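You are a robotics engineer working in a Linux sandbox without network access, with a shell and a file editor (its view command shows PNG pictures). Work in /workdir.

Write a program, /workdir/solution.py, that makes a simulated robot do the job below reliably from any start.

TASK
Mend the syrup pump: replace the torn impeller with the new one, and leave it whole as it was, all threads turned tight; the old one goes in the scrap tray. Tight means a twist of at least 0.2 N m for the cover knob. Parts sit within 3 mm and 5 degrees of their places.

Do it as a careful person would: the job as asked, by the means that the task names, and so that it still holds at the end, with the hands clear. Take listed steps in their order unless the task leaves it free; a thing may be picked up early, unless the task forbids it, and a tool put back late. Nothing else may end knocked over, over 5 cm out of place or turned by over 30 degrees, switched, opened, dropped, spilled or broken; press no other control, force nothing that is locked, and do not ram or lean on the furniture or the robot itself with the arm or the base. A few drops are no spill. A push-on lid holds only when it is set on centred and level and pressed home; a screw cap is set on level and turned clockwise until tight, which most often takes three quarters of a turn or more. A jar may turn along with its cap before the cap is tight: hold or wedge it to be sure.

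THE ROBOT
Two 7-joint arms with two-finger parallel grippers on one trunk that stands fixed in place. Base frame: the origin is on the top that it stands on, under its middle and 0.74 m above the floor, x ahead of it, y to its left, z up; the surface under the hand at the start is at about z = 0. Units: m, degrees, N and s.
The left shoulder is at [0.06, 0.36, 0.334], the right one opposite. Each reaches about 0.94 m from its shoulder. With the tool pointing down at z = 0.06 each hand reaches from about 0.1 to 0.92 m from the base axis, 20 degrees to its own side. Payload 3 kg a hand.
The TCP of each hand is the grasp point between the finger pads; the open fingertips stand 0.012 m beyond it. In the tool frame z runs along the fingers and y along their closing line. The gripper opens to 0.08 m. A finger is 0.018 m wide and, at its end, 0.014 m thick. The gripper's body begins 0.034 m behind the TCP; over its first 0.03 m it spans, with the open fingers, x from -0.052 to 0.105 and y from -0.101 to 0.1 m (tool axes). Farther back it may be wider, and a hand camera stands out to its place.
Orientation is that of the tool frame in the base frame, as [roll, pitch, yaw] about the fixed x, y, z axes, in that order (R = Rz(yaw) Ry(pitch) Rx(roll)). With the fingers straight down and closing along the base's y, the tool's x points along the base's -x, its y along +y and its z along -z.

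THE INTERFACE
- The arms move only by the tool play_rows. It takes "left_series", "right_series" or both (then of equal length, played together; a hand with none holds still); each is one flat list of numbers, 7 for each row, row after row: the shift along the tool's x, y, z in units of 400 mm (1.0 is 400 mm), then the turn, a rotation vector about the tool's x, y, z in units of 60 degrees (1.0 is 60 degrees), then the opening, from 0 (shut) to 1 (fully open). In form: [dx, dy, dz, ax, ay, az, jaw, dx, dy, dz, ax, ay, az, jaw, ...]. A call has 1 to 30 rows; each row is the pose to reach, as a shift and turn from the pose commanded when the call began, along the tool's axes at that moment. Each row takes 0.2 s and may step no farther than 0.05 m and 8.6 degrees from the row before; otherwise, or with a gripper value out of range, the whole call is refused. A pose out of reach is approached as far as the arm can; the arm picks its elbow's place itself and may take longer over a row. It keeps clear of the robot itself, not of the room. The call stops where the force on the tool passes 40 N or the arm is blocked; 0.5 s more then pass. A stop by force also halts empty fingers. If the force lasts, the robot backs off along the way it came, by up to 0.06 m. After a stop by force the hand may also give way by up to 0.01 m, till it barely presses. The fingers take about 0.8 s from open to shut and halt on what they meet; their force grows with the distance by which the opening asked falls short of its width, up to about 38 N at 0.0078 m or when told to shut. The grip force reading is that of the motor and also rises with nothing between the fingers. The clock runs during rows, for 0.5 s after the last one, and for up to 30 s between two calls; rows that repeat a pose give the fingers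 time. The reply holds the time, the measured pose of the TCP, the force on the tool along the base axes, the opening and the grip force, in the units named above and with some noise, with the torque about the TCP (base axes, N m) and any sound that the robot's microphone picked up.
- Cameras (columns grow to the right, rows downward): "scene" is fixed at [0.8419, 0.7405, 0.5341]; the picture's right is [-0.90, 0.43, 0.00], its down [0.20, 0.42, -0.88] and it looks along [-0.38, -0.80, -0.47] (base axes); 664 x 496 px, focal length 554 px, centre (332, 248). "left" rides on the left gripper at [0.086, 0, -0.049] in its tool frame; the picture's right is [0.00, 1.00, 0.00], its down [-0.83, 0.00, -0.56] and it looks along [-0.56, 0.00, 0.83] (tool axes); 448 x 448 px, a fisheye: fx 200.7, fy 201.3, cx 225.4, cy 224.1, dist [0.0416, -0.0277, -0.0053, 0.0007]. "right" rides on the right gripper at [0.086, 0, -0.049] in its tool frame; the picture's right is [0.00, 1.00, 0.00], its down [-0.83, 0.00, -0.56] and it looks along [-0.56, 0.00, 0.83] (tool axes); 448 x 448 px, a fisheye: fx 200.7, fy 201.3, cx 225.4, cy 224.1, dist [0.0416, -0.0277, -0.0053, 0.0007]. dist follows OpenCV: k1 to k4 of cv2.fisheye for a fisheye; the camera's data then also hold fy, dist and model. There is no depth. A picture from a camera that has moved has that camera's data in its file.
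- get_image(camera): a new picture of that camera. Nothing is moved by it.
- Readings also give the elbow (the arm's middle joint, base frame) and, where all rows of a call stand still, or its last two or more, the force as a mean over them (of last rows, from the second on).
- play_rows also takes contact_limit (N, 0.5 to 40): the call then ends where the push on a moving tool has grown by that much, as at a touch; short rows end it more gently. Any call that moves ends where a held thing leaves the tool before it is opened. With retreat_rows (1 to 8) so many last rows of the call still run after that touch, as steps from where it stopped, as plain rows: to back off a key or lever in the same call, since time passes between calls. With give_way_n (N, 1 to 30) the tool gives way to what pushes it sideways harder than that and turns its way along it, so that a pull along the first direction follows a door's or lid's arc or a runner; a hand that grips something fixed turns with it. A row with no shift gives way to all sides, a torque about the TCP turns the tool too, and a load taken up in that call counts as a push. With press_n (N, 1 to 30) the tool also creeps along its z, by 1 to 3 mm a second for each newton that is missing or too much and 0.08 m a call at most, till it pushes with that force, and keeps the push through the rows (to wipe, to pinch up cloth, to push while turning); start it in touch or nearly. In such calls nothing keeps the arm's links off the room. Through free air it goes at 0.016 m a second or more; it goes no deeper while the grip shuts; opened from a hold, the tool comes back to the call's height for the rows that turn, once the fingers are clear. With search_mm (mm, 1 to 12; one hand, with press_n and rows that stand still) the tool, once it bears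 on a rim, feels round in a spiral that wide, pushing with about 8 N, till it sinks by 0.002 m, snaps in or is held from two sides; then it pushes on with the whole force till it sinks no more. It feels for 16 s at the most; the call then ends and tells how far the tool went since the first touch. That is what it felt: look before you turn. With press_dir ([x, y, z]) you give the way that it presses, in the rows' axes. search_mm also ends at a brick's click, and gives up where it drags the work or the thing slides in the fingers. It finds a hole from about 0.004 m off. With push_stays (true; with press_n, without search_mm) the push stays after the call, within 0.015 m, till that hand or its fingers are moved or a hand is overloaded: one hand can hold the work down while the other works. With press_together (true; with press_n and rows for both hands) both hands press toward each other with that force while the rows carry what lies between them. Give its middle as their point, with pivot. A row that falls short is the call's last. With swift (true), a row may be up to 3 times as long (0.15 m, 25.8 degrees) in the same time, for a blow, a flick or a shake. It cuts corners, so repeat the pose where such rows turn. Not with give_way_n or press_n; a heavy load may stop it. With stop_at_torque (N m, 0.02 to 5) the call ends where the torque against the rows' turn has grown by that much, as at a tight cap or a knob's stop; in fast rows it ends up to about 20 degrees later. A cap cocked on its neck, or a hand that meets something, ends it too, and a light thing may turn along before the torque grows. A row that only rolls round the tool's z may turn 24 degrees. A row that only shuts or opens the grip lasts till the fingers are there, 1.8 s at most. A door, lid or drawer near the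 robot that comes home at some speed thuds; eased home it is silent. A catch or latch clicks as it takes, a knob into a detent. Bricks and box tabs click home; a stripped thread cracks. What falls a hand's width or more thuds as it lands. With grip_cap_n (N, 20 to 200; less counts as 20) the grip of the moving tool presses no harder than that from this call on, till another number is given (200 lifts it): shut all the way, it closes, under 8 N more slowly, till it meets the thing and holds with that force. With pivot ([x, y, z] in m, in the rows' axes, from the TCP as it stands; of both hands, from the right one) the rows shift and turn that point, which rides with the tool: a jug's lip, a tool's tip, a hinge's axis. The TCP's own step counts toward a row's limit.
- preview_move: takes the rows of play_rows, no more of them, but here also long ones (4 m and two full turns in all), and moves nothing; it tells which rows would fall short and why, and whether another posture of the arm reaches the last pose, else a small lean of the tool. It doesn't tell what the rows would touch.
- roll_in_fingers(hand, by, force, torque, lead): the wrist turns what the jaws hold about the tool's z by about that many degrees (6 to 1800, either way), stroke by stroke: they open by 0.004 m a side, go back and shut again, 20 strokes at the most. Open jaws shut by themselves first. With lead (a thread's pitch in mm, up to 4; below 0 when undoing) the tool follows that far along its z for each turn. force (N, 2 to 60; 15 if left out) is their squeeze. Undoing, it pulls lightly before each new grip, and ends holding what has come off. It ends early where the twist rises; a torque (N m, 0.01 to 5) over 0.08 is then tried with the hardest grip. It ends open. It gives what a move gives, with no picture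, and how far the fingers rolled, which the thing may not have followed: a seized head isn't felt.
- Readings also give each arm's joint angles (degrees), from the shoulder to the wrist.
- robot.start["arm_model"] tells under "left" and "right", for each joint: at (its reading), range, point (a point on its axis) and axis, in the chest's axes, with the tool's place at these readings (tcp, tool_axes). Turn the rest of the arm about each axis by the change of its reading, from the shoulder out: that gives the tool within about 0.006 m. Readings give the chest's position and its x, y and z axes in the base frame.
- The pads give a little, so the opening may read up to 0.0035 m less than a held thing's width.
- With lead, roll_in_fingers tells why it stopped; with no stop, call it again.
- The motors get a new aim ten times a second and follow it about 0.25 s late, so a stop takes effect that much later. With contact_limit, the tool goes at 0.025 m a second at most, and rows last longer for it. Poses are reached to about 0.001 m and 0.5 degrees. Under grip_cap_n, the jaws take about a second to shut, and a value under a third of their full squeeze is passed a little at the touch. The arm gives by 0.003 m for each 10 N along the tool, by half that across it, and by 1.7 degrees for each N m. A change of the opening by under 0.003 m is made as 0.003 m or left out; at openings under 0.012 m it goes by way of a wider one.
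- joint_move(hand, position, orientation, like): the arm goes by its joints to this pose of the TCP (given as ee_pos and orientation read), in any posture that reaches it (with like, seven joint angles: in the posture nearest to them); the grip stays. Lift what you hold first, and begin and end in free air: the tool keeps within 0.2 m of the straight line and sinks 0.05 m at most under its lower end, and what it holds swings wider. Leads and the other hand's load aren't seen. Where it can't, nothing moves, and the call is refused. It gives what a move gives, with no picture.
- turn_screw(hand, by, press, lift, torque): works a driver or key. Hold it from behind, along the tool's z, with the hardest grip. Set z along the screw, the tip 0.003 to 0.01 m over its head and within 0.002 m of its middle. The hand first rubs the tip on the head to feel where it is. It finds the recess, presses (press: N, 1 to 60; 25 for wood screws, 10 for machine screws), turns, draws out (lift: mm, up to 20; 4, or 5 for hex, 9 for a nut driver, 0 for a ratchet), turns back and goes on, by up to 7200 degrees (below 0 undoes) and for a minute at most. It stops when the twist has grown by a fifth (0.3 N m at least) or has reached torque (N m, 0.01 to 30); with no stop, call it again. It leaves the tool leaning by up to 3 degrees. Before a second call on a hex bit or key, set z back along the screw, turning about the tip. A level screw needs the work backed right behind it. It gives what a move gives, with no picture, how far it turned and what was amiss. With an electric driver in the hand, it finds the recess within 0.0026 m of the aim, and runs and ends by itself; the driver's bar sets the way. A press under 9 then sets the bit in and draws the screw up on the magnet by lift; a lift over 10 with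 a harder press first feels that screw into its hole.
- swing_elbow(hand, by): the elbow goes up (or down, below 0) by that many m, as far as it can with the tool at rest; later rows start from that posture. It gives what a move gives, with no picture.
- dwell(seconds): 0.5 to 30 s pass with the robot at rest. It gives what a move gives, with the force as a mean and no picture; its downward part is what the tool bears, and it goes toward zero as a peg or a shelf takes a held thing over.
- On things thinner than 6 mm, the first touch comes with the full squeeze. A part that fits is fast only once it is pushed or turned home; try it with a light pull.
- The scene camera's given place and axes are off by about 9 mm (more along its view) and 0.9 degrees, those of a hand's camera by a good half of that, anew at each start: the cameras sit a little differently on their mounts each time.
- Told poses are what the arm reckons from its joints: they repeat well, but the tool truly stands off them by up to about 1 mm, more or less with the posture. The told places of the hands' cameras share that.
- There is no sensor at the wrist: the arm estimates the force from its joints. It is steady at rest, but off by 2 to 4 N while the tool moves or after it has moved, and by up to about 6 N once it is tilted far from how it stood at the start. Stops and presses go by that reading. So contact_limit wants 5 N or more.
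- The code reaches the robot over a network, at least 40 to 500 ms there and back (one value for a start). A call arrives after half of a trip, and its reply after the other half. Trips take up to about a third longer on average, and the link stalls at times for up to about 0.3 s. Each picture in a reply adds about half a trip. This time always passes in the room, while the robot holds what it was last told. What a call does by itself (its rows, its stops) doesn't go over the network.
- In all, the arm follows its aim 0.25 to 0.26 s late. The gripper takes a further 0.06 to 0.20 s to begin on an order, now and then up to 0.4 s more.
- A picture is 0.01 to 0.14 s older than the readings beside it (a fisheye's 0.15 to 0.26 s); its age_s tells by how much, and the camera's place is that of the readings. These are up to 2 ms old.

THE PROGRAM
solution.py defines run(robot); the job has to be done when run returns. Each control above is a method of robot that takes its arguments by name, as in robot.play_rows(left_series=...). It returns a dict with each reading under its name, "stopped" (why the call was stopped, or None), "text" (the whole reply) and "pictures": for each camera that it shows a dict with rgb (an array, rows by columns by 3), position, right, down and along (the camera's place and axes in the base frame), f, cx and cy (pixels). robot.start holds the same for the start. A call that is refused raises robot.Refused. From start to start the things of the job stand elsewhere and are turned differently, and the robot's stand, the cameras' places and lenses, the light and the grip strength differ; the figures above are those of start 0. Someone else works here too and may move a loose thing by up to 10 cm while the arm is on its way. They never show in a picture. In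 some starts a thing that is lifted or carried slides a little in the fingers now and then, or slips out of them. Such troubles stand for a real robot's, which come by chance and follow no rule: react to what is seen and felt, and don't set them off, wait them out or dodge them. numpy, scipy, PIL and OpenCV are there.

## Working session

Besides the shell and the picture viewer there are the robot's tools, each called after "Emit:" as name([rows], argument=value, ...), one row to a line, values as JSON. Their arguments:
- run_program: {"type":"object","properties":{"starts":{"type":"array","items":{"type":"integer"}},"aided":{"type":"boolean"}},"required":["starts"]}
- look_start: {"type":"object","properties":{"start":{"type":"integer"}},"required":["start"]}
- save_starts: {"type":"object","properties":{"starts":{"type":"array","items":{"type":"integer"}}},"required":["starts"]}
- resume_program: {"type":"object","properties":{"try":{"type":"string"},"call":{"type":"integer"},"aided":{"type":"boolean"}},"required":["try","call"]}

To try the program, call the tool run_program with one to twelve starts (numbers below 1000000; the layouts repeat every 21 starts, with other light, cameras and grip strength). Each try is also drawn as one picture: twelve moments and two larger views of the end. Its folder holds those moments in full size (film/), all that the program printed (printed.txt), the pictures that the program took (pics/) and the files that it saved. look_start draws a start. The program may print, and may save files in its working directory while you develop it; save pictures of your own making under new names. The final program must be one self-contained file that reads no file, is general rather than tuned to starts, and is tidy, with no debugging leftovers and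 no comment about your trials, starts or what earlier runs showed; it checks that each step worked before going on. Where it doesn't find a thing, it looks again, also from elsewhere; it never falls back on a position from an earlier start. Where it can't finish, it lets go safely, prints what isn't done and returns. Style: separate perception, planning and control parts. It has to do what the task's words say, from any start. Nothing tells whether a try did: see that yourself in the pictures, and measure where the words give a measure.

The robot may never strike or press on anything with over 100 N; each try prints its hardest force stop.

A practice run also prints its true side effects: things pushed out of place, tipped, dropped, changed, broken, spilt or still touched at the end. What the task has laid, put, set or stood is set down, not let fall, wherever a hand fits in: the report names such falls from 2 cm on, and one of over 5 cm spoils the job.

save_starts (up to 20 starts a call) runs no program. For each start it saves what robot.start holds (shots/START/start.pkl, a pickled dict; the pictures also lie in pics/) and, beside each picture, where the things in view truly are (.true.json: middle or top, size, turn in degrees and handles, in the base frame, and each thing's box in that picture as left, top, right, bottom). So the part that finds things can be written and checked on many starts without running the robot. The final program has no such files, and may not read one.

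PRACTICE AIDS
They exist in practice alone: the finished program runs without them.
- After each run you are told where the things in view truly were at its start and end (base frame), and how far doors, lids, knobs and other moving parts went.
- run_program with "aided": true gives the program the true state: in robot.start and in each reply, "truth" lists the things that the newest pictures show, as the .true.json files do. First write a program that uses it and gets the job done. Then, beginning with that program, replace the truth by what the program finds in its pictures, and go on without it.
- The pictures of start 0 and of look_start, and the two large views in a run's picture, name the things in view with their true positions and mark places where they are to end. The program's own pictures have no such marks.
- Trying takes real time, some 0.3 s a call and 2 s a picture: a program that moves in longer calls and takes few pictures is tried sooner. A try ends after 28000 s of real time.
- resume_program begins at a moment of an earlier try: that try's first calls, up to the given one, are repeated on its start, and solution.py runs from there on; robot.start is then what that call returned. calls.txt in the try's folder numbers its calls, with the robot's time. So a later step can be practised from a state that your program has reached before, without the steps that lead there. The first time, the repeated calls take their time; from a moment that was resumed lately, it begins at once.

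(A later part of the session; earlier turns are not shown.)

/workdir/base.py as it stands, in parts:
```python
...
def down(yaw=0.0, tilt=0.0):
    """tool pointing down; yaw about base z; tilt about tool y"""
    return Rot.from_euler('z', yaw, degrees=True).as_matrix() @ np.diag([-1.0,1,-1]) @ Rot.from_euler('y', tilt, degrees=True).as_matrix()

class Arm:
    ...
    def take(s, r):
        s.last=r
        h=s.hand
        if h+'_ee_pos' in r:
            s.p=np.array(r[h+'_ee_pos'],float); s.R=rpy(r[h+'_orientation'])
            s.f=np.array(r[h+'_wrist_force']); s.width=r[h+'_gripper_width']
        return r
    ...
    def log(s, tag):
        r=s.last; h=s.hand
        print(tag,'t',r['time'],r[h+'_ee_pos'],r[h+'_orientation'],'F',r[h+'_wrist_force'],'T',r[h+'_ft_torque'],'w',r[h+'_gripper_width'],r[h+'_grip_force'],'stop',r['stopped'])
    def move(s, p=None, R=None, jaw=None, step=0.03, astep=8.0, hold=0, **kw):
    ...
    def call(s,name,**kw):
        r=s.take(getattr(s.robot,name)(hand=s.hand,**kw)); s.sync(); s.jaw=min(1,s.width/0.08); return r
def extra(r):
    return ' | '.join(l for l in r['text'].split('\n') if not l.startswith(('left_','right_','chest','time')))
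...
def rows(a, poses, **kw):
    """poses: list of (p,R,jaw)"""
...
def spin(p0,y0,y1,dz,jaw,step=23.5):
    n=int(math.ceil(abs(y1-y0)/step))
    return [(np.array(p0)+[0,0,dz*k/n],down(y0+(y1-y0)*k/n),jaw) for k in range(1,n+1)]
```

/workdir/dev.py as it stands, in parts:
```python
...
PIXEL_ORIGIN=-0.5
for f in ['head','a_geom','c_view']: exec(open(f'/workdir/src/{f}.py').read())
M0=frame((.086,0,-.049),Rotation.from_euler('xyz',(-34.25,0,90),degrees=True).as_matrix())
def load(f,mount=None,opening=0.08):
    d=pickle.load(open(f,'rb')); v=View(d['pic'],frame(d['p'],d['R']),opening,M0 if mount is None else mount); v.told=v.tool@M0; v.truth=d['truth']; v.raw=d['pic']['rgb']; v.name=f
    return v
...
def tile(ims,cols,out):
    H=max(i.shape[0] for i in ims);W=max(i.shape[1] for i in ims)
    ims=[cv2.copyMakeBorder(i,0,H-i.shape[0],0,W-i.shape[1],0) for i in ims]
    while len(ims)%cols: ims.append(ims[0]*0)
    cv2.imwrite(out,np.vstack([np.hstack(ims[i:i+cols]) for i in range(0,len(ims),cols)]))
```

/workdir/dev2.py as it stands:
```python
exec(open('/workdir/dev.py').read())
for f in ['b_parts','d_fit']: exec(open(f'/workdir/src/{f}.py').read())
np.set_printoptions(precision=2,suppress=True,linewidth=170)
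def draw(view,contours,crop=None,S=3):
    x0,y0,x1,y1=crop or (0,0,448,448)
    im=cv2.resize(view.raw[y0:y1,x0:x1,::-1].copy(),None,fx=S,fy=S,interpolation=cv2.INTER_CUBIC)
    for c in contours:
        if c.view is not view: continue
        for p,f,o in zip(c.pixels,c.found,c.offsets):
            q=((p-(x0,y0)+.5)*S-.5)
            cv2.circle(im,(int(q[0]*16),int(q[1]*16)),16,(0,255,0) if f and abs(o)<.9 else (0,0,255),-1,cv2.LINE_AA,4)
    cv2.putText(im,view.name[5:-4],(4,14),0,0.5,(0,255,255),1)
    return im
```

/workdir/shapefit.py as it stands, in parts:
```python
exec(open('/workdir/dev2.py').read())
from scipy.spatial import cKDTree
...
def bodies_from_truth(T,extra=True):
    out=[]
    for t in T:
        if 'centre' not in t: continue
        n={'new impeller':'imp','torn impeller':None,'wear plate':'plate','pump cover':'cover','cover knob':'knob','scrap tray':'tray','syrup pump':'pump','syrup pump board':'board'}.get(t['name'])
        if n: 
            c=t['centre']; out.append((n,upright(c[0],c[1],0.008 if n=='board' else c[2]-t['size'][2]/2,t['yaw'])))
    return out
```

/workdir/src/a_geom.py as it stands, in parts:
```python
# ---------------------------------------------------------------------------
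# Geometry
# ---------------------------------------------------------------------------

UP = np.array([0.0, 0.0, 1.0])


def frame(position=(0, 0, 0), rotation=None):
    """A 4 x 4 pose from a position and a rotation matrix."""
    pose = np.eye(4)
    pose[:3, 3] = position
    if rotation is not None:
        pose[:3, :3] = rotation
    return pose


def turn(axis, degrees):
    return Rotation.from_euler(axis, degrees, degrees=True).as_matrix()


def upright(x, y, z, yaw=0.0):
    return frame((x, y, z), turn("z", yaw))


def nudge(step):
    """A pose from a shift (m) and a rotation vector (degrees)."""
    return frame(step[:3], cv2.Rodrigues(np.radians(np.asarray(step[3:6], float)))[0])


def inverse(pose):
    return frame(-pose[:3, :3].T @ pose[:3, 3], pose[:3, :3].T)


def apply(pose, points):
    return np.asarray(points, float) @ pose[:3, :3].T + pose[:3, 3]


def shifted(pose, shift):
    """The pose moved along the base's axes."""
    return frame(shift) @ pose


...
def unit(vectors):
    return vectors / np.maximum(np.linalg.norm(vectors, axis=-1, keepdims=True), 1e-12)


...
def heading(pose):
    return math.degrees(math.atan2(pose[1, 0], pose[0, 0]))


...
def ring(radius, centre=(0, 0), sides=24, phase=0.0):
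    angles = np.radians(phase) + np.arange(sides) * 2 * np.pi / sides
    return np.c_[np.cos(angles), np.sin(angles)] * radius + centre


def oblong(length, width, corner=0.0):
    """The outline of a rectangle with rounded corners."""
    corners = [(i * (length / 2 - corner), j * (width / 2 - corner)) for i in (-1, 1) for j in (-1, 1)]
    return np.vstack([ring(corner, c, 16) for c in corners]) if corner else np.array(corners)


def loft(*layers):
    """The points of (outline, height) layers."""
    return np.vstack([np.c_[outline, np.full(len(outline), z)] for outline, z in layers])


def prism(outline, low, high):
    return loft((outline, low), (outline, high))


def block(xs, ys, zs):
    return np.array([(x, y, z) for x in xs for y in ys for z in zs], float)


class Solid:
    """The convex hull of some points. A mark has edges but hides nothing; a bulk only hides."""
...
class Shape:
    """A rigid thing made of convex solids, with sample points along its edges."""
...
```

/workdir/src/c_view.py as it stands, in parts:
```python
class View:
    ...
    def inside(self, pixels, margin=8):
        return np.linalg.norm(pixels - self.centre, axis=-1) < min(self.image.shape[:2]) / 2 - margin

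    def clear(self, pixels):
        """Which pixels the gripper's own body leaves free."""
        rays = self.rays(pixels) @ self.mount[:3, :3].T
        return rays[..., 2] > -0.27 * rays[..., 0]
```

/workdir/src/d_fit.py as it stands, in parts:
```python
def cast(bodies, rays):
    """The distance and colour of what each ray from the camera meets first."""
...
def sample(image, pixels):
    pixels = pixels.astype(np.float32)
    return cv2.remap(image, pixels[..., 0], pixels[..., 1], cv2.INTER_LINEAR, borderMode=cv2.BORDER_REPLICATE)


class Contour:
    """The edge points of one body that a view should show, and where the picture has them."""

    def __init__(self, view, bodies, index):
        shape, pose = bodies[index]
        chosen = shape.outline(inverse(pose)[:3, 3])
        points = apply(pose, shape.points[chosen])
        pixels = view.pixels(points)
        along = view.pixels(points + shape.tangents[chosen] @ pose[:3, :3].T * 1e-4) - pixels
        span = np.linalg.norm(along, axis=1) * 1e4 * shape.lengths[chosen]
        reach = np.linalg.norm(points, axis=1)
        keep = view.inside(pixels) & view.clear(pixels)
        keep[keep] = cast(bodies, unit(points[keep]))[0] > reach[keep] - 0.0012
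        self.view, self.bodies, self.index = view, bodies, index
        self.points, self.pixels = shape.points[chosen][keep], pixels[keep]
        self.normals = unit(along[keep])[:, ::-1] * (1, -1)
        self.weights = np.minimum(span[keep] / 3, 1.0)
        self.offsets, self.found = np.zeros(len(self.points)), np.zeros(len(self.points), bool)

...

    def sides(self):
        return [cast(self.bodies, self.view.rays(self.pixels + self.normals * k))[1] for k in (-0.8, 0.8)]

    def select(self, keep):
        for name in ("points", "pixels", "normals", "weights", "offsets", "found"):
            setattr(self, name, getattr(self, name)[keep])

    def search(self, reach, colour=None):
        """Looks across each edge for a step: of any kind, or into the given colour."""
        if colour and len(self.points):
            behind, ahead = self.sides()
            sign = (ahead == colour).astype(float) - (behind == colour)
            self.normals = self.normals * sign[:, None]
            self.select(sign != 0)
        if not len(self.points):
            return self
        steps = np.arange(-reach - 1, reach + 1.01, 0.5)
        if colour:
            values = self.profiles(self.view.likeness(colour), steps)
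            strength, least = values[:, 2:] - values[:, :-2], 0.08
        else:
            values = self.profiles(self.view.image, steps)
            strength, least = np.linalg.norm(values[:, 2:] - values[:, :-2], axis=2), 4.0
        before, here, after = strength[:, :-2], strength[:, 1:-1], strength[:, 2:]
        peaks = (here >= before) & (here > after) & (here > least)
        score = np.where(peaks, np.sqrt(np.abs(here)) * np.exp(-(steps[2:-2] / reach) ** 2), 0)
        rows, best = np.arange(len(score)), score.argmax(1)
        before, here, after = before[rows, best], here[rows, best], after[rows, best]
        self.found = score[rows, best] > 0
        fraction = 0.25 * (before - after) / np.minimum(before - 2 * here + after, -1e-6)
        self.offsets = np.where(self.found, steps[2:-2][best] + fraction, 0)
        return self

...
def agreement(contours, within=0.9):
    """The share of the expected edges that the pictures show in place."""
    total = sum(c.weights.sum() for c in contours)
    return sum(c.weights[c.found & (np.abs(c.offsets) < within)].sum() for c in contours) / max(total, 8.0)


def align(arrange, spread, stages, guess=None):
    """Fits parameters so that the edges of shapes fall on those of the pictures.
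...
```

View /workdir/v/a.png

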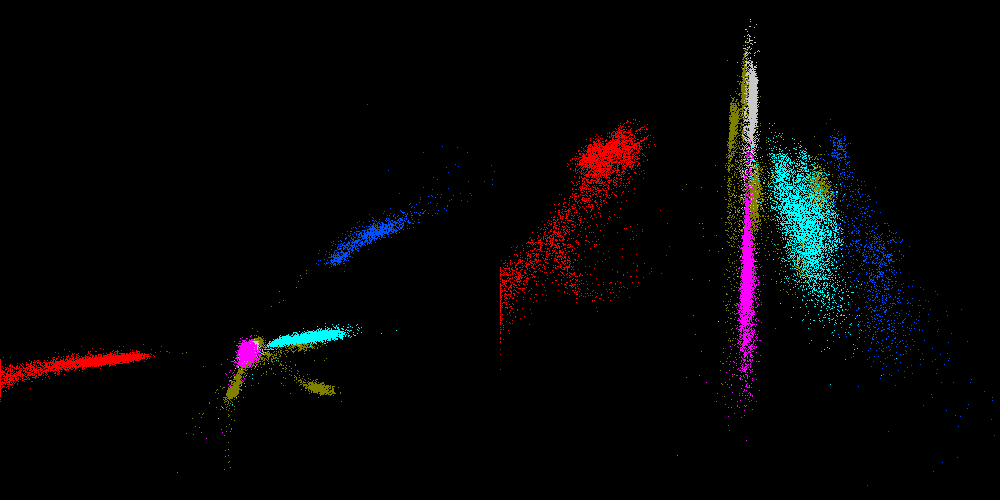

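```bash
cd /workdir && cat > src/b_parts.py <<'E'
# ---------------------------------------------------------------------------
# The parts. Each frame lies under the part's middle; jaws close along its y.
# ---------------------------------------------------------------------------

GREY, TEAL, DARK, BLUE, RED = range(1, 6)

BOARD_TOP = 0.008
RAIL_TOP = 0.007
RAIL_PLACES = ((-0.2, 0.0), (-0.2, -0.1))
STUD_X = 0.046
RIM_TOP = 0.084
STUD_TOP = 0.108
PITCH = 0.001
TRAY_FLOOR = 0.004
FLANGE = np.vstack([ring(0.029, sides=48), ring(0.012, (STUD_X, 0)), ring(0.012, (-STUD_X, 0))])


def spun(outline, degrees):
    return outline @ turn("z", degrees)[:2, :2].T


def hole(radius, x, height, sides=24):
    return Solid(prism(ring(radius, (x, 0), sides), height - 0.0005, height), GREY, "mark")


def pump_shape():
    def pipe(radius, start, end):
        return prism(ring(radius, (0, 0.0712), 16), start, end)[:, [0, 2, 1]]

    layers = []
    for angle in np.radians([0, 30, 60, 90]):
        inset, rise = 0.008 * (1 - np.cos(angle)), 0.008 * np.sin(angle)
        outline = oblong(0.15 - 2 * inset, 0.0997 - 2 * inset, 0.0082 - inset)
        layers += [(outline, 0.0392 + rise), (outline, 0.0094 - rise)]
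    solids = [Solid(loft(*layers), TEAL),
              Solid(prism(ring(0.026), 0.046, 0.058), TEAL, "bulk"),
              Solid(prism(ring(0.029, sides=36), 0.058, RIM_TOP), GREY),
              Solid(prism(oblong(0.109, 0.016), 0.072, RIM_TOP), GREY),
              Solid(pipe(0.007, -0.0524, 0.0524), GREY, "bulk"),
              hole(0.023, 0, RIM_TOP, 36)]
    for side in (-1, 1):
        solids += [Solid(pipe(0.0108, side * 0.0524, side * 0.055), GREY),
                   Solid(prism(ring(0.003, (side * STUD_X, 0), 12), RIM_TOP, STUD_TOP - 0.001), GREY)]
    return Shape(solids)


def knob_shape():
    lobes = np.vstack([ring(0.0056, (0.0093, 0), 12), ring(0.0056, (-0.0093, 0), 12), [(0, 0.0125), (0, -0.0125)]])
    heads = [loft((o, 0.0216), (o, 0.030), (o * 0.905, 0.032)) for o in (spun(lobes, a) for a in (0, 60, 120))]
    return Shape([Solid(prism(ring(0.0082, sides=16), 0, 0.003), GREY),
                  Solid(loft((ring(0.0082, sides=16), 0.003), (ring(0.0087, sides=16), 0.0216)), DARK)]
                 + [Solid(head, DARK) for head in heads], 0.0015)


def impeller_shape(colour):
    blades = [Solid(prism(spun(oblong(0.0412, 0.003), a), 0, 0.019), colour) for a in (30, 90, 150)]
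    return Shape([Solid(prism(ring(0.0089), 0, 0.036), colour), hole(0.0042, 0, 0.036, 6)] + blades, 0.0015)


def rails_shape():
    return Shape([Solid(prism(oblong(0.004, 0.06) + (x + side * 0.025, y), 0, RAIL_TOP), GREY)
                  for x, y in RAIL_PLACES for side in (-1, 1)], 0.003)


class Kind:
    """What a sort of thing looks like and how it is held."""

    def __init__(self, shape, colour, period, grip_height=0.0, width=0.0, opening=0.08):
        self.shape, self.colour, self.period = shape, colour, period
        self.grip_height, self.width, self.opening = grip_height, width, opening
        self.radius = np.linalg.norm(shape.corners[:, :2], axis=1).max()
        self.height = shape.corners[:, 2].max()


STUD_HOLES = [hole(0.004, STUD_X, 0.008), hole(0.004, -STUD_X, 0.008)]
BOSS = loft((ring(0.016), 0.008), (ring(0.016), 0.024), (ring(0.014), 0.026))

BOARD = Kind(Shape([Solid(prism(oblong(0.72, 0.3294, 0.012), -0.008, 0), GREY)], 0.006), GREY, 180)
RAILS = Kind(rails_shape(), None, 360)
PUMP = Kind(pump_shape(), TEAL, 180)
TRAY = Kind(Shape([Solid(prism(oblong(0.1, 0.09, 0.012), 0, 0.024), RED)], 0.003), RED, 180)
KNOB = Kind(knob_shape(), DARK, 60, 0.0325, 0.028, 0.042)
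COVER = Kind(Shape([Solid(prism(FLANGE, 0, 0.008), GREY), Solid(BOSS, GREY)] + STUD_HOLES),
             None, 180, 0.023, 0.032, 0.05)
PLATE = Kind(Shape([Solid(prism(FLANGE, 0, 0.008), GREY), hole(0.0105, 0, 0.008)] + STUD_HOLES),
             None, 180, 0.011, 0.058, 0.074)
OLD_IMPELLER = Kind(impeller_shape(DARK), DARK, 60, 0.0335, 0.016, 0.03)
NEW_IMPELLER = Kind(impeller_shape(BLUE), BLUE, 60, 0.0335, 0.016, 0.034)

PAD = Shape([Solid(np.vstack([block((-0.009, 0.009), (0.0002, 0.009), (-0.0056,)),
                              block((-0.009, 0.009), (-0.0002, 0.0095), (0.0094,))]), DARK)], 0.0015)
FINGER = Shape([Solid(block((-0.009, 0.0088), (0.0096, 0.015), (0.009, -0.007)), GREY, "bulk"),
                Solid(np.vstack([block((-0.009, 0.009), (0.008, 0.016), (-0.007,)),
                                 block((-0.011, 0.011), (0.017, 0.028), (-0.024,))]), GREY, "bulk"),
                Solid(block((-0.011, 0.011), (0.012, 0.028), (-0.024, -0.04)), GREY, "bulk")])


def finger_frames(opening):
    """Where both fingers' faces lie in the tool's frame."""
    return [frame((0, opening / 2, 0)), frame((0, -opening / 2, 0), turn("z", 180))]


class Thing:
    """One thing of the job and where it was last known to be. seat is its place in the pump's frame."""

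    def __init__(self, name, kind, seat=None, fitted=False):
        self.name, self.kind, self.seat, self.fitted = name, kind, seat, fitted
        self.pose = None

    @property
    def body(self):
        return self.kind.shape, self.pose


class Scene:
    """All things of the job."""

    def __init__(self):
        self.board, self.rails = Thing("board", BOARD), Thing("rails", RAILS)
        self.pump, self.tray = Thing("pump", PUMP), Thing("scrap tray", TRAY)
        self.old = Thing("torn impeller", OLD_IMPELLER, upright(0, 0, 0.064, 30), True)
        self.new = Thing("new impeller", NEW_IMPELLER, upright(0, 0, 0.064, 30))
        self.plate = Thing("wear plate", PLATE, upright(0, 0, RIM_TOP), True)
        self.cover = Thing("cover", COVER, upright(0, 0, RIM_TOP + 0.008), True)
        self.knobs = [Thing(f"{name} knob", KNOB, upright(side * STUD_X, 0, RIM_TOP + 0.016, 30), True)
                      for name, side in (("right", -1), ("left", 1))]
        self.things = [self.board, self.rails, self.pump, self.tray, self.old, self.new,
                       self.plate, self.cover] + self.knobs

    def assembly(self):
        """The pump and all that is fitted to it."""
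        return [self.pump] + [t for t in self.things if t.fitted]

    def set_pump(self, pose):
        self.pump.pose = pose
        for thing in self.assembly()[1:]:
            thing.pose = pose @ thing.seat

    def others(self, *things):
        return [t for t in self.things if t.pose is not None and t not in things]
E
cat >> src/c_view.py <<'E'

    def likeness(self, colour):
        """How much each pixel looks like one of the parts' colours, from 0 to 1."""
        if not self.maps:
            pixels = self.image[::3, ::3].reshape(-1, 3)
            plain = pixels[(pixels.min(1) > 0.75 * pixels.max(1)) & (pixels.max(1) > 40)]
            white = np.median(plain[plain.sum(1) > 0.9 * np.median(plain.sum(1))], axis=0)
            red, green, blue = np.log((self.image + 6) / (white + 6)).transpose(2, 0, 1)
            light, cool, bluish = (red + green + blue) / 3, green - red, blue - green
            self.maps = {
                GREY: ramp(light, -0.75, -0.25) * ramp(np.hypot(cool, bluish), 0.2, 0.06),
                TEAL: ramp(cool, 0.05, 0.15) * ramp(bluish, -0.08, 0.0) * ramp(bluish, 0.35, 0.2),
                DARK: ramp(light, -0.35, -0.95) * ramp(np.abs(cool), 0.16, 0.07),
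                BLUE: ramp(bluish, 0.1, 0.4),
                RED: ramp(cool, -0.1, -0.55) * ramp(bluish, -0.5, -0.3)}
        return self.maps[colour]

    def fingers(self, shape, mount=None):
        """Both fingers as bodies in the camera's frame."""
        to_camera = inverse(self.mount if mount is None else mount)
        return [(shape, to_camera @ f) for f in finger_frames(self.opening)]

    def bodies(self, bodies):
        """Bodies given in the base frame, in the camera's frame."""
        to_camera = inverse(self.camera)
        return [(shape, to_camera @ pose) for shape, pose in bodies]
E
python3 - <<'E'
s=open('/workdir/src/c_view.py').read()
s='''# ---------------------------------------------------------------------------
# Perception: pictures
# ---------------------------------------------------------------------------

def ramp(values, low, high):
    return np.clip((values - low) / (high - low), 0, 1).astype(np.float32)


'''+s
open('/workdir/src/c_view.py','w').write(s)
E
cat > src/e_see.py <<'E'
# ---------------------------------------------------------------------------
# Perception: finding things
# ---------------------------------------------------------------------------

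FINE = [(3, (None,)), (2, (None,)), (2, (None,))]


def coarse(colours, *reaches):
    return [(reach, colours) for reach in reaches]


def calibrate(views, scene, stages, with_fingers=True):
    """Fits the camera's place on the hand together with the pump's and the board's poses."""
    mount, pump, board = views[0].mount, scene.pump.pose, scene.board.pose
    riders = [(t.kind.shape, inverse(pump) @ t.pose) for t in scene.assembly() if t is not scene.old]
    others = [t.body for t in scene.others(scene.board, *scene.assembly())]

    def unpack(x):
        return (mount @ nudge(x), pump @ upright(x[6], x[7], x[8], x[9]), board @ upright(x[10], x[11], x[8], x[12]))

    def arrange(x):
        new_mount, new_pump, new_board = unpack(x)
        world = [(shape, new_pump @ seat) for shape, seat in riders] + [(BOARD.shape, new_board)]
        result = []
        for k, view in enumerate(views):
            to_camera = inverse(shifted(view.tool, x[13 + 3 * k:16 + 3 * k]) @ new_mount)
            pads, fingers = view.fingers(PAD, new_mount), view.fingers(FINGER, new_mount)
            result.append((view, [(shape, to_camera @ pose) for shape, pose in world] + pads * with_fingers,
                           [(shape, to_camera @ pose) for shape, pose in others] + fingers
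                           + pads * (not with_fingers)))
        return result

    spread = [0.006, 0.006, 0.009] + [0.6] * 3 + [0.01, 0.01, 0.002, 3, 0.01, 0.01, 3] + [0.0003] * 3 * len(views)
    x, contours = align(arrange, spread, stages)
    mount, pump, scene.board.pose = unpack(x)
    scene.set_pump(pump)
    for view in views:
        view.mount = mount
    return agreement(contours)


class Sighting:
    """A pose that fits a picture, and how well."""

    def __init__(self, pose, edges, colour, seen):
        self.pose, self.edges, self.colour, self.seen = pose, edges, colour, seen
        self.score = edges * colour * min(1.0, seen / 0.5)


def colour_match(view, bodies, index, colour):
    """How much of a body's visible face has its colour."""
    shape, pose = bodies[index]
    corners = view.pixels(apply(pose, shape.corners))
    low, high = corners.min(0), corners.max(0)
    pixels = np.stack(np.meshgrid(*np.linspace(low, high, 28).T), axis=-1).reshape(-1, 2)
    pixels = pixels[view.inside(pixels) & view.clear(pixels)]
    rays = view.rays(pixels)
    own, colours = cast([bodies[index]], rays)
    pixels = pixels[(colours == colour) & (own <= cast(bodies, rays)[0])]
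    return float(sample(view.likeness(colour), pixels[None]).mean()) if len(pixels) > 8 else 0.0


def fit(view, kind, pose, others, spread, stages=FINE, pivot=None, riders=()):
    """Refines a pose in one picture. spread holds the prior deviations along and about the pivot's axes."""
    pivot = frame(pose[:3, 3]) if pivot is None else pivot
    group = [(kind.shape, pose)] + list(riders)
    hiding = view.bodies(others) + view.fingers(PAD) + view.fingers(FINGER)

    def moved(x):
        change = pivot @ nudge(x) @ inverse(pivot)
        return [(shape, change @ at) for shape, at in group]

    x, contours = align(lambda x: [(view, view.bodies(moved(x)), hiding)], spread, stages)
    bodies = view.bodies(moved(x)) + hiding
    colour = colour_match(view, bodies, 0, kind.colour) if kind.colour else 1.0
    return Sighting(moved(x)[0][1], agreement(contours), min(1.0, colour / 0.75), max(c.share for c in contours))


def scan(view, kind, poses, others, radius, step, count=4):
    """Slides poses over a level square and gives those whose outlines suit the picture best."""
    line = np.arange(-radius, radius + step / 2, step)
    offsets = np.stack(np.meshgrid(line, line, [0.0]), axis=-1).reshape(-1, 3)
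    to_camera = inverse(view.camera)
    shifts = offsets @ to_camera[:3, :3].T
    blur = 0.4 * step * view.focal[0] / np.linalg.norm(apply(to_camera, poses[0][:3, 3]))
    image = cv2.GaussianBlur(view.likeness(kind.colour) if kind.colour else view.image, (0, 0), max(blur, 0.7))
    scores = np.zeros((len(poses), len(offsets)))
    for k, pose in enumerate(poses):
        contour = Contour(view, view.bodies([(kind.shape, pose)] + list(others)), 0, whole=True)
        if kind.colour:
            contour.face(kind.colour)
        contour.select(contour.thinned(70))
        if len(contour.points) < 10:
            continue
        pixels = view.pixels(apply(to_camera @ pose, contour.points) + shifts[:, None])
        across = contour.normals * max(blur, 1.0) * 1.3
        steps = sample(image, pixels + across) - sample(image, pixels - across)
        if not kind.colour:
            along = across[:, ::-1] * (1, -1)
            noise = np.abs(sample(image, pixels + along) - sample(image, pixels - along)).mean(2)
            steps = np.tanh(np.abs(steps).mean(2) / 12) - np.tanh(noise / 12)
        scores[k] = (steps * (view.inside(pixels) & view.clear(pixels))).mean(1)
    best = []
    for _ in range(count):
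        k, i = np.unravel_index(scores.argmax(), scores.shape)
        if scores[k, i] < 0.08:
            break
        best.append((scores[k, i], shifted(poses[k], offsets[i])))
        scores[k, np.linalg.norm(offsets - offsets[i], axis=1) < max(3 * step, kind.radius / 2)] = 0
    return best
E
python3 - <<'E'
s=open('/workdir/src/d_fit.py').read()
s='''# ---------------------------------------------------------------------------
# Perception: fitting shapes to edges
# ---------------------------------------------------------------------------

'''+s
s=s.replace("def __init__(self, view, bodies, index):","def __init__(self, view, bodies, index, whole=False):")
s=s.replace('''        keep = view.inside(pixels) & view.clear(pixels)
        keep[keep] = cast(bodies, unit(points[keep]))[0] > reach[keep] - 0.0012
''','''        keep = cast([bodies[index]], unit(points))[0] > reach - 0.0012
        possible = span[keep].sum()
        if not whole:
            keep &= view.inside(pixels) & view.clear(pixels)
        keep[keep] = cast(bodies[:index] + bodies[index + 1:], unit(points[keep]))[0] > reach[keep] - 0.0012
        self.share = span[keep].sum() / max(possible, 1.0)
''')
s=s.replace('''    def sides(self):
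        return [cast(self.bodies, self.view.rays(self.pixels + self.normals * k))[1] for k in (-0.8, 0.8)]

''','')
s=s.replace('''    def search(self, reach, colour=None):''','''    def thinned(self, count):
        """Indices of about so many points, evenly spread."""
        total = np.cumsum(self.weights)
        return np.unique(np.searchsorted(total, np.linspace(0, total[-1], count))) if len(total) else []

    def face(self, colour):
        """Keeps the points on the border of a colour, with their normals turned into it."""
        behind, ahead = (cast(self.bodies, self.view.rays(self.pixels + self.normals * k))[1] for k in (-0.8, 0.8))
        sign = (ahead == colour).astype(float) - (behind == colour)
        self.normals = self.normals * sign[:, None]
        self.select(sign != 0)

    def search(self, reach, colour=None):''')
s=s.replace('''        if colour and len(self.points):
            behind, ahead = self.sides()
            sign = (ahead == colour).astype(float) - (behind == colour)
            self.normals = self.normals * sign[:, None]
            self.select(sign != 0)
''','''        if colour:
            self.face(colour)
''')
open('/workdir/src/d_fit.py','w').write(s)
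s=open('/workdir/dev.py').read()
s=s.replace("['head','a_geom','c_view']","['head','a_geom','b_parts','c_view','d_fit','e_see']")
open('/workdir/dev.py','w').write(s)
s=open('/workdir/dev2.py').read()
s=s.replace("for f in ['b_parts','d_fit']: exec(open(f'/workdir/src/{f}.py').read())\n","")
open('/workdir/dev2.py','w').write(s)
E
cat > t3.py <<'E'
exec(open('/workdir/dev2.py').read())
X=pickle.load(open('X.pkl','rb'))
for s in (1,2,5,6,8,13,14,16):
  for h in 'rl':
    t0=time.time()
    vs=[load(f'runs/011_start{s}/{h}{k}.pkl',opening=o) for k,o in enumerate((.08,.08,.044,.044))]
    T={t['name']:t for t in vs[0].truth if 'centre' in t}; P=np.array(T['syrup pump']['centre'][:2])
    sc=Scene(); v=vs[0]
    c=scan(v,PUMP,[upright(.5,0,BOARD_TOP,y) for y in range(0,180,10)],[],0.25,0.008)
    out=[]
    for _,p in c:
        sc.set_pump(p)
        f=fit(v,PUMP,p,[],(.01,.01,.01,0,0,5),coarse((TEAL,),8,4)+FINE,riders=[t.body for t in sc.assembly()[2:]]); out.append(f)
    f=max(out,key=lambda f:f.score); pose=upright(*f.pose[:2,3],BOARD_TOP,heading(f.pose)); sc.set_pump(pose)
    t1=time.time()
    c2=scan(v,BOARD,[pose@upright(0,0,0,y) for y in range(-30,31,5)],[],0.12,0.012,1)
    sc.board.pose=c2[0][1]
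    e0=(pose[:2,3]-P)*1000,(sc.board.pose[:2,3]-P-(.01,0))*1000
    calibrate(vs[:1],sc,coarse((TEAL,GREY),12,8,4),False)
    for u in vs: u.mount=v.mount
    calibrate(vs,sc,coarse((TEAL,GREY),16,10,6,4),False)
    a=calibrate(vs,sc,FINE)
    M=M0@nudge(X[s,h]); d=inverse(M)@v.mount
    print(s,h,[round(float(a),2) for a,_ in c],[round(float(f.score),2) for f in out],*e0,'|',(sc.pump.pose[:3,3]-np.r_[P,.008])*1000,round(heading(sc.pump.pose),2),'tcp',(apply(M@inverse(v.mount),[0,0,0]))*1000,Rotation.from_matrix(d[:3,:3]).as_rotvec(degrees=True),round(a,2),round(t1-t0,1),round(time.time()-t1,1))
E
python3 t3.py
```

```text
1 r [0.31, 0.22, 0.21, 0.16] [0.92, 0.92, 0.91, 0.09] [ 2.45 -1.19] [ 4.45 -1.19] | [-0.18  0.01 -0.11] 89.96 tcp [ 0.   -0.   -0.07] [-0.    0.01 -0.  ] 0.84 1.3 1.4
1 l [0.51, 0.29, 0.28, 0.18] [0.77, 0.77, 0.78, 0.29] [4.57 1.91] [6.57 1.91] | [ 0.16 -0.11 -0.94] 89.99 tcp [ 0.28  0.07 -0.82] [-0.   -0.03  0.01] 0.82 1.3 1.5
2 r [0.37, 0.25, 0.23, 0.16] [0.92, 0.92, 0.92, 0.09] [ 6.22 -2.24] [ 8.22 -2.24] | [ 0.07 -0.19  0.31] 89.69 tcp [-0.06  0.16  0.37] [-0.   -0.12  0.24] 0.86 1.2 1.6
2 l [0.39, 0.25, 0.24, 0.2] [0.85, 0.49, 0.84, 0.23] [-6.34 -0.44] [-4.34 11.56] | [ 0.05  0.04 -0.25] 89.89 tcp [ 0.08  0.35 -0.28] [-0.04 -0.03  0.08] 0.82 1.3 1.5
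5 r [0.36, 0.22, 0.2, 0.2] [0.89, 0.89, 0.89, 0.09] [ 3.5  -4.72] [ 5.5  -4.72] | [ 0.   -0.48  0.07] 89.86 tcp [-0.33  0.22  0.16] [-0.01 -0.01  0.06] 0.83 1.2 1.5
5 l [0.46, 0.29, 0.28, 0.2] [0.81, 0.81, 0.81, 0.19] [ 3.16 -1.75] [ 5.16 -1.75] | [-0.14 -0.06  0.09] 89.83 tcp [0.01 0.22 0.08] [ 0.01 -0.05  0.13] 0.84 1.2 1.5
6 r [0.38, 0.27, 0.23, 0.15] [0.89, 0.89, 0.89, 0.17] [-0.84 -2.07] [ 1.16 -2.07] | [-0.62  0.29  0.15] 89.93 tcp [ 0.03 -0.17  0.17] [0.   0.   0.03] 0.84 1.2 1.4
6 l [0.41, 0.28, 0.23, 0.18] [0.85, 0.85, 0.85, 0.36] [-10.25  -0.18] [-8.25 11.82] | [-0.1   0.15  0.03] 89.96 tcp [-0.1   0.13  0.05] [-0.02  0.01  0.04] 0.86 1.2 1.4
8 r [0.32, 0.22, 0.2, 0.15] [0.91, 0.91, 0.91, 0.1] [-2.8   0.86] [-0.8   0.86] | [-0.19 -0.04  0.19] 89.68 tcp [-0.13  0.05  0.24] [-0.01 -0.1   0.25] 0.83 1.3 1.5
8 l [0.41, 0.3, 0.26, 0.18] [0.84, 0.84, 0.84, 0.38] [-5.17 -7.67] [-3.17 -7.67] | [-0.68 -0.35 -0.12] 89.86 tcp [ 0.1   0.37 -0.12] [ 0.   -0.04  0.11] 0.84 1.3 1.5
13 r [0.33, 0.23, 0.22, 0.18] [0.91, 0.9, 0.91, 0.1] [2.21 0.8 ] [ 4.21 12.8 ] | [ 0.05 -0.17  0.04] 89.76 tcp [-0.09  0.21  0.08] [ 0.   -0.1   0.21] 0.85 1.2 1.4
13 l [0.48, 0.29, 0.28, 0.18] [0.84, 0.83, 0.84, 0.4] [ 3.3  -3.39] [ 5.3  -3.39] | [-0.19  0.31 -0.26] 89.82 tcp [-0.    0.18 -0.19] [-0.01 -0.03  0.09] 0.84 1.2 1.5
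14 r [0.34, 0.24, 0.21, 0.16] [0.88, 0.89, 0.8, 0.13] [-0.29 -3.04] [ 1.71 -3.04] | [-0.02 -0.1   0.22] 89.78 tcp [-0.06  0.17  0.21] [-0.01 -0.07  0.14] 0.85 1.3 1.4
14 l [0.47, 0.28, 0.26, 0.25] [0.75, 0.73, 0.74, 0.18] [-3.95 -4.57] [-1.95 -4.57] | [ 0.07 -0.4   0.62] 89.96 tcp [0.05 0.17 0.76] [-0.02 -0.01  0.01] 0.81 1.2 1.5
16 r [0.35, 0.21, 0.19, 0.17] [0.89, 0.89, 0.12, 0.9] [ 3.11 -4.84] [ 5.11 -4.84] | [-0.15 -0.04  0.39] 89.96 tcp [-0.04  0.11  0.37] [-0.02 -0.02  0.02] 0.85 1.3 1.4
16 l [0.43, 0.29, 0.27, 0.22] [0.72, 0.72, 0.73, 0.12] [-6.1  -0.76] [-4.1  -0.76] | [-0.06 -0.09  0.22] 89.92 tcp [-0.11  0.17  0.32] [-0.02 -0.    0.03] 0.81 1.2 1.5
```

```bash
cd /workdir && cat > t2.py <<'E'
exec(open('/workdir/dev2.py').read())
import json
ims=[]
for s in range(21):
    T={}
    for f in glob.glob(f'shots/{s}/**/*.true.json',recursive=True):
        j=json.load(open(f)); j=j['things'] if isinstance(j,dict) else j
        for t in j:
            if 'centre' in t: T[t['name']]=t
    L=T['syrup pump leaflet']; B=T['syrup pump board']['centre']; N=T.get('new impeller'); P=np.array(T['syrup pump']['centre'])
    c=apply(upright(*L['centre'][:2],0,L['yaw']),[(a*.21,b*.0965,0) for a in(-1,1) for b in(-1,1)])
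    c=c[np.argsort(-c[:,0])[:2]]
    print(s,'gap',(B[0]-.165-c[:,0])*1000,'y',(c[:,1]-P[1])*1000,'imp',N and (N['centre']-P)[:2]*1000,N and N['yaw'],'tray',(T['scrap tray']['centre']-P)[:2]*1000,[ (k,(v['centre']-P)[:2].round(2).tolist()) for k,v in T.items() if abs(v['centre'][1]-P[1])<.5 and not any(w in k for w in('pump','imp','knob','plate','tray'))])
    d=pickle.load(open(f'shots/{s}/start.pkl','rb')); p=d['pictures']['scene']; im=cv2.resize(p['rgb'][:,:,::-1].copy(),None,fx=2,fy=2)
    for h in('left','right'):
        H=frame(d[h+'_ee_pos'],Rotation.from_euler('xyz',d[h+'_orientation'],degrees=True).as_matrix())
        def pr(q):
            q=(apply(H,q)-p['position'])@np.c_[p['right'],p['down'],p['along']]; return ((q[:,:2]/q[:,2:]*p['f']+(p['cx'],p['cy']))*2).astype(np.int32)
        o=np.array([(-.052,-.035),(-.032,-.101),(.032,-.101),(.105,-.03),(.105,.03),(.032,.101),(-.032,.101),(-.052,.035)])
        c=pr(np.array([[0,0,-.04]]))[0]
        if 150<c[0]<1180 and 120<c[1]<800:
            for z in(-.034,-.064): cv2.polylines(im,[pr(np.c_[o,np.full(8,z)])],True,(0,0,255),1)
            crop=im[max(0,c[1]-220):c[1]+150,max(0,c[0]-220):c[0]+220].copy(); cv2.putText(crop,f'{s}{h}',(4,14),0,.5,(0,255,255)); ims.append(crop)
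tile(ims[:12],4,'v/a.png')
E
python3 t2.py
```

```text
0 gap [94.5 94.5] y [ 253. -167.] imp [-107.  137.] 37.0 tray [ 10. 280.] []
1 gap [ 36.2  116.34] y [-140.73  271.55] imp [-127.  116.] 39.0 tray [ 10. 280.] []Traceback (most recent call last):
  File "/workdir/t2.py", line 10, in <module>
    L=T['syrup pump leaflet']; B=T['syrup pump board']['centre']; N=T.get('new impeller'); P=np.array(T['syrup pump']['centre'])
      ~^^^^^^^^^^^^^^^^^^^^^^
KeyError: 'syrup pump leaflet'
```

View /workdir/v/a.png

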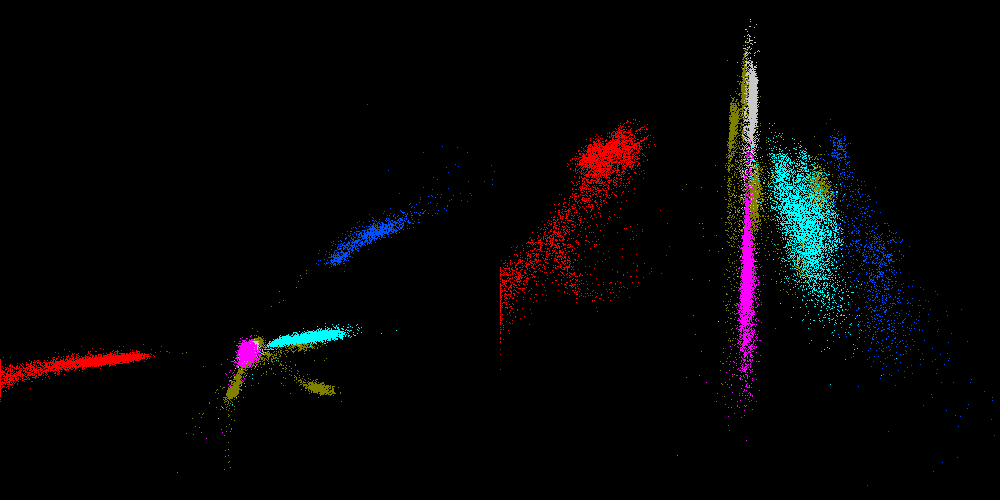

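```bash
cd /workdir && sed -i "s/L=T\['syrup pump leaflet'\];/L=T.get('syrup pump leaflet',{'centre':[0,0,0],'yaw':90});/" t2.py && python3 t2.py
```

```text
0 gap [94.5 94.5] y [ 253. -167.] imp [-107.  137.] 37.0 tray [ 10. 280.] []
1 gap [ 36.2  116.34] y [-140.73  271.55] imp [-127.  116.] 39.0 tray [ 10. 280.] []
2 gap [273.5 273.5] y [ 190. -230.] imp [-116.  230.] 173.0 tray [ 10. 280.] []Traceback (most recent call last):
  File "/workdir/t2.py", line 10, in <module>
    L=T.get('syrup pump leaflet',{'centre':[0,0,0],'yaw':90}); B=T['syrup pump board']['centre']; N=T.get('new impeller'); P=np.array(T['syrup pump']['centre'])
                                                                 ~^^^^^^^^^^^^^^^^^^^^
KeyError: 'syrup pump board'
```

View /workdir/v/a.png

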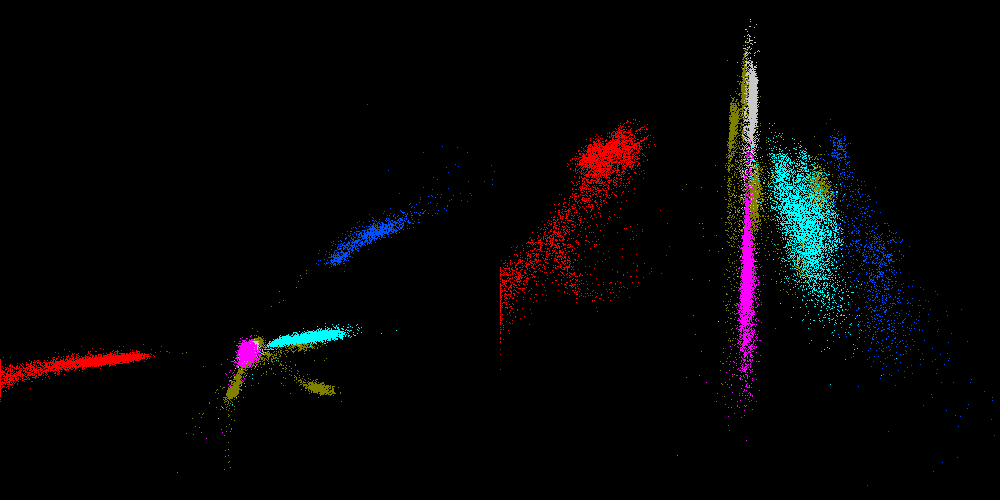

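```bash
cd /workdir && sed -i "s/B=T\['syrup pump board'\]\['centre'\];/B=np.array(T['syrup pump']['centre'])+(.01,0,0);/; s/(T\['scrap tray'\]\['centre'\]-P)/(T.get('scrap tray',{'centre':P})['centre']-P)/" t2.py && rm v/a.png && python3 t2.py
```

```text
0 gap [94.5 94.5] y [ 253. -167.] imp [-107.  137.] 37.0 tray [ 10. 280.] []
1 gap [ 36.2  116.34] y [-140.73  271.55] imp [-127.  116.] 39.0 tray [ 10. 280.] []
2 gap [273.5 273.5] y [ 190. -230.] imp [-116.  230.] 173.0 tray [ 10. 280.] []
3 gap [273.5 273.5] y [ 190. -230.] imp [-94. -26.] 106.0 tray [ 10. 280.] []
4 gap [66.85 74.18] y [-158.28  261.65] imp [-128.   50.] -118.0 tray [ 10. 280.] []
5 gap [47.08 90.98] y [ 181.76 -235.94] imp [ 36. 152.] -45.0 tray [ 10. 280.] []
6 gap [273.5 273.5] y [ 190. -230.] imp [-99. 142.] -69.0 tray [ 10. 280.] []Traceback (most recent call last):
  File "/workdir/t2.py", line 10, in <module>
    L=T.get('syrup pump leaflet',{'centre':[0,0,0],'yaw':90}); B=np.array(T['syrup pump']['centre'])+(.01,0,0); N=T.get('new impeller'); P=np.array(T['syrup pump']['centre'])
                                                                          ~^^^^^^^^^^^^^^
KeyError: 'syrup pump'
```

```bash
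cd /workdir && python3 - <<'E'
s=open('t2.py').read()
s=s.replace("    L=T.get(","    T.setdefault('syrup pump',T.get('pump cover') or T.get('wear plate') or {'centre':[.5,0,0]})\n    L=T.get(")
open('t2.py','w').write(s)
E
python3 t2.py | tail -14
```

```text
7 gap [223.5 223.5] y [ 240. -180.] imp [-104.  -44.] 159.0 tray [ 10. 280.] []
8 gap [223.5 223.5] y [ 240. -180.] imp [-72. 127.] -2.0 tray [ 10. 280.] []
9 gap [273.5 273.5] y [ 190. -230.] imp [-102.  112.] -52.0 tray [-45. 246.] []
10 gap [66.23 80.89] y [-160.5   259.24] imp [-101.  -39.] 164.0 tray [ 10. 280.] []
11 gap [223.5 223.5] y [ 240. -180.] imp [-90.   4.] -88.0 tray [ 10. 280.] []
12 gap [27.64 49.62] y [-229.66  189.76] imp [92. 43.] 90.0 tray [ 10. 280.] []
13 gap [273.5 273.5] y [ 190. -230.] imp [-134.  171.] -67.0 tray [ 10. 280.] []
14 gap [30.63 81.81] y [ 241.67 -175.2 ] imp [-49. 160.] 157.0 tray [ 10. 280.] []
15 gap [273.5 273.5] y [ 190. -230.] imp [-124.  186.] 27.0 tray [ 10. 280.] []
16 gap [43.23 57.89] y [ 269.5  -150.24] imp [ 46. 149.] -78.0 tray [ 10. 280.] []
17 gap [273.5 273.5] y [ 190. -230.] imp [97. -6.] 165.0 tray [ 10. 280.] [('cheesecloth', [-0.26, -0.43])]
18 gap [273.5 273.5] y [ 240. -180.] imp [-141.   74.] 156.0 tray [ 10. 280.] []
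19 gap [223.5 223.5] y [ 240. -180.] imp [ 42. 115.] -33.0 tray [ 10. 280.] []
20 gap [19.63 70.81] y [-223.67  193.2 ] imp [ -1. 178.] -127.0 tray [ 10. 280.] []
```

View /workdir/v/a.png

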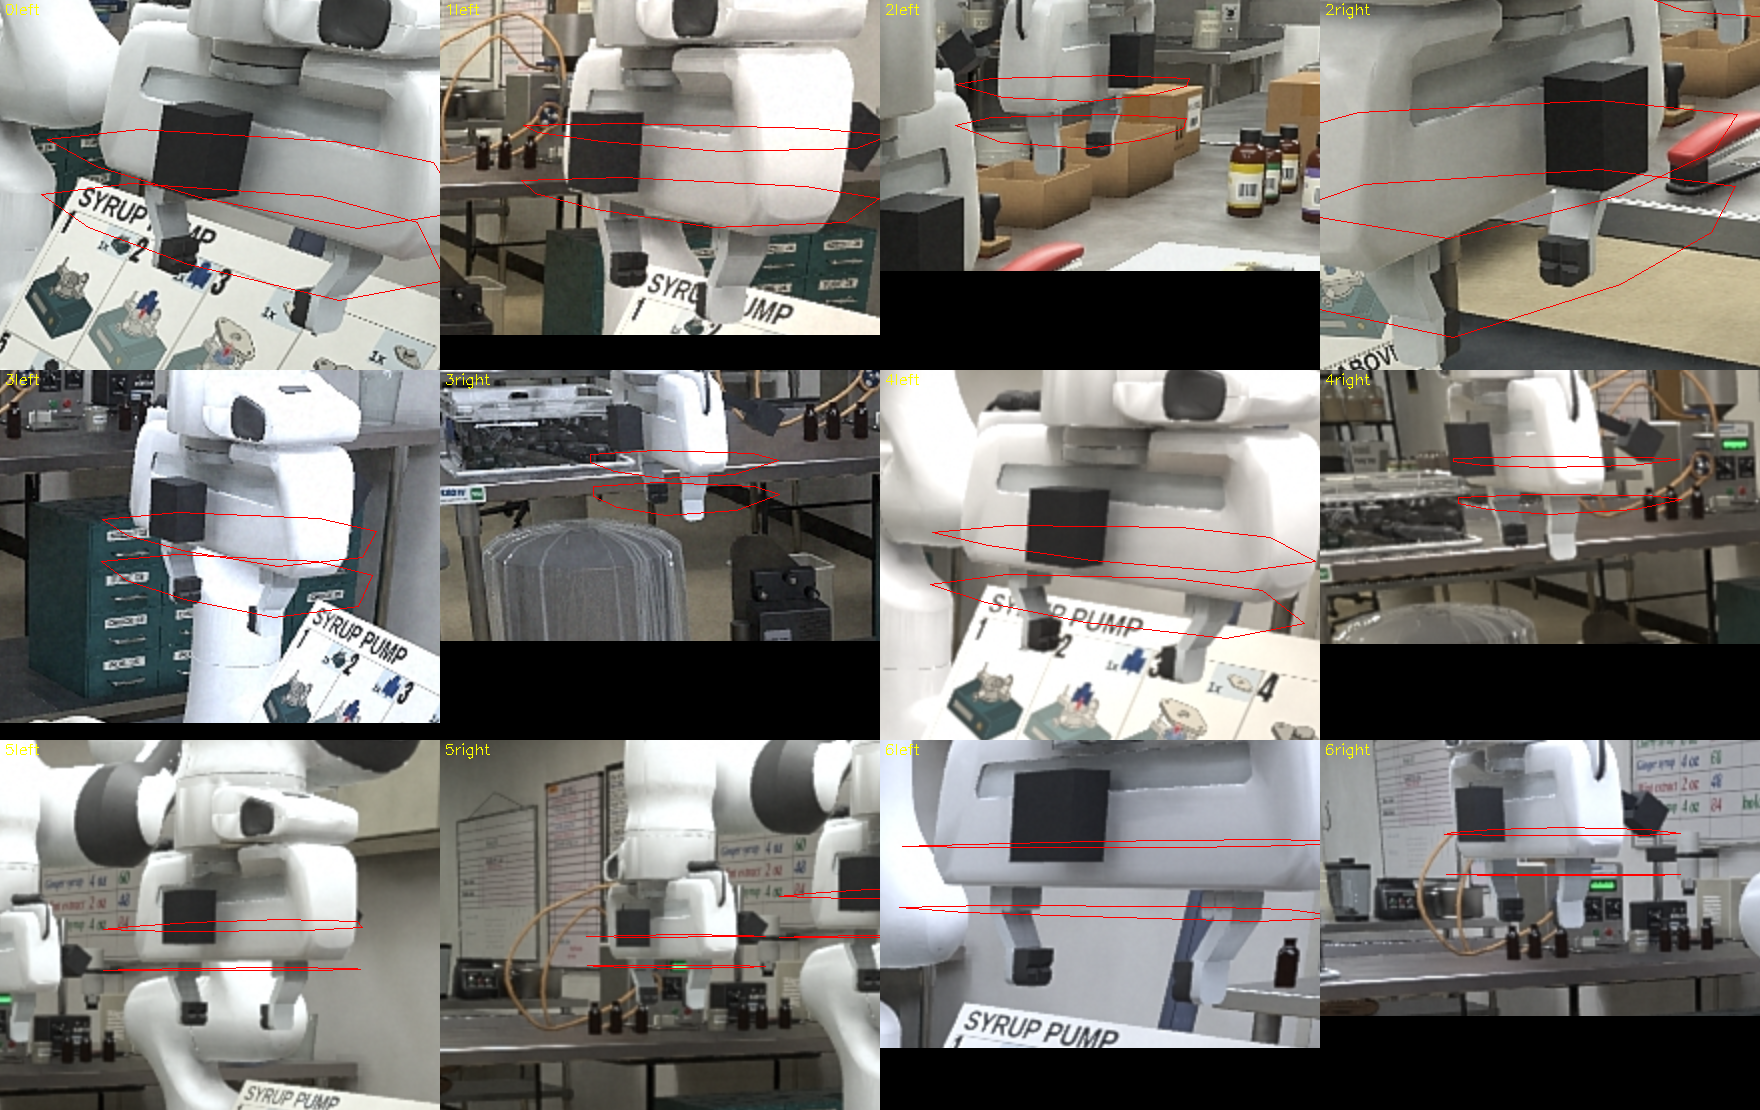

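```bash
cd /workdir
cat > e2.py <<'E'
def run(robot):
    b=Arm(robot,'right'); a=Arm(robot,'left')
    T={t['name']:t for t in robot.start['truth'] if 'centre' in t}
    P=np.array(T['wear plate']['centre'])*[1,1,0]; K=P+[0,-0.046,0.1405]
    a.move([0.45,0.38,0.36])
    b.move(K+[0,0,0.05],down(0),jaw=0.52); b.move(K,step=0.01,hold=1); b.move(jaw=0)
    def tq(tag):
        r=b.last; y=np.degrees(np.arctan2(-b.R[0,1],b.R[1,1]))
        print(tag,'yaw %.1f z %.4f Tz %.2f Fz %.1f w %.4f'%(y,b.p[2],r['right_ft_torque'][2],b.f[2],b.width),r['stopped'] or '',[l for l in r['text'].split('\n') if 'sound' in l or 'hear' in l] or '')
    def to(y0,y1,step=23.5,**kw): rows(b,spin(b.cp,y0,y1,(y1-y0)/360*0.001,0,step),**kw); tq('%d->%d'%(y0,y1))
    tq('shut'); y=0
    for n in (1,2,4,8,16,30,120): to(y,n); y=n
    for n in (40,20,12,8,5,2,0,-2): 
        to(y,n); y=n
        if abs(b.last['right_ft_torque'][2])>0.45: break
    to(y,200); to(200,-50,stop_at_torque=0.1)
    b.move(hold=2); tq('rest')
    y=int(np.degrees(np.arctan2(-b.R[0,1],b.R[1,1])))
    for n in (1,2,4,90): to(y,y+n); y+=n
    r=b.call('roll_in_fingers',by=200,force=20,torque=0.3,lead=1); tq('roll'); print(extra(r)[:600],r['time'])
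    b.move(jaw=0); tq('shut'); y=int(np.degrees(np.arctan2(-b.R[0,1],b.R[1,1])))
    for n in (1,1,2,4): to(y,y+n); y+=n
    b.move(jaw=0.6); b.move(K+[0,0,0.06])
E
cat base.py e2.py > solution.py
```

```text
(no output)
```

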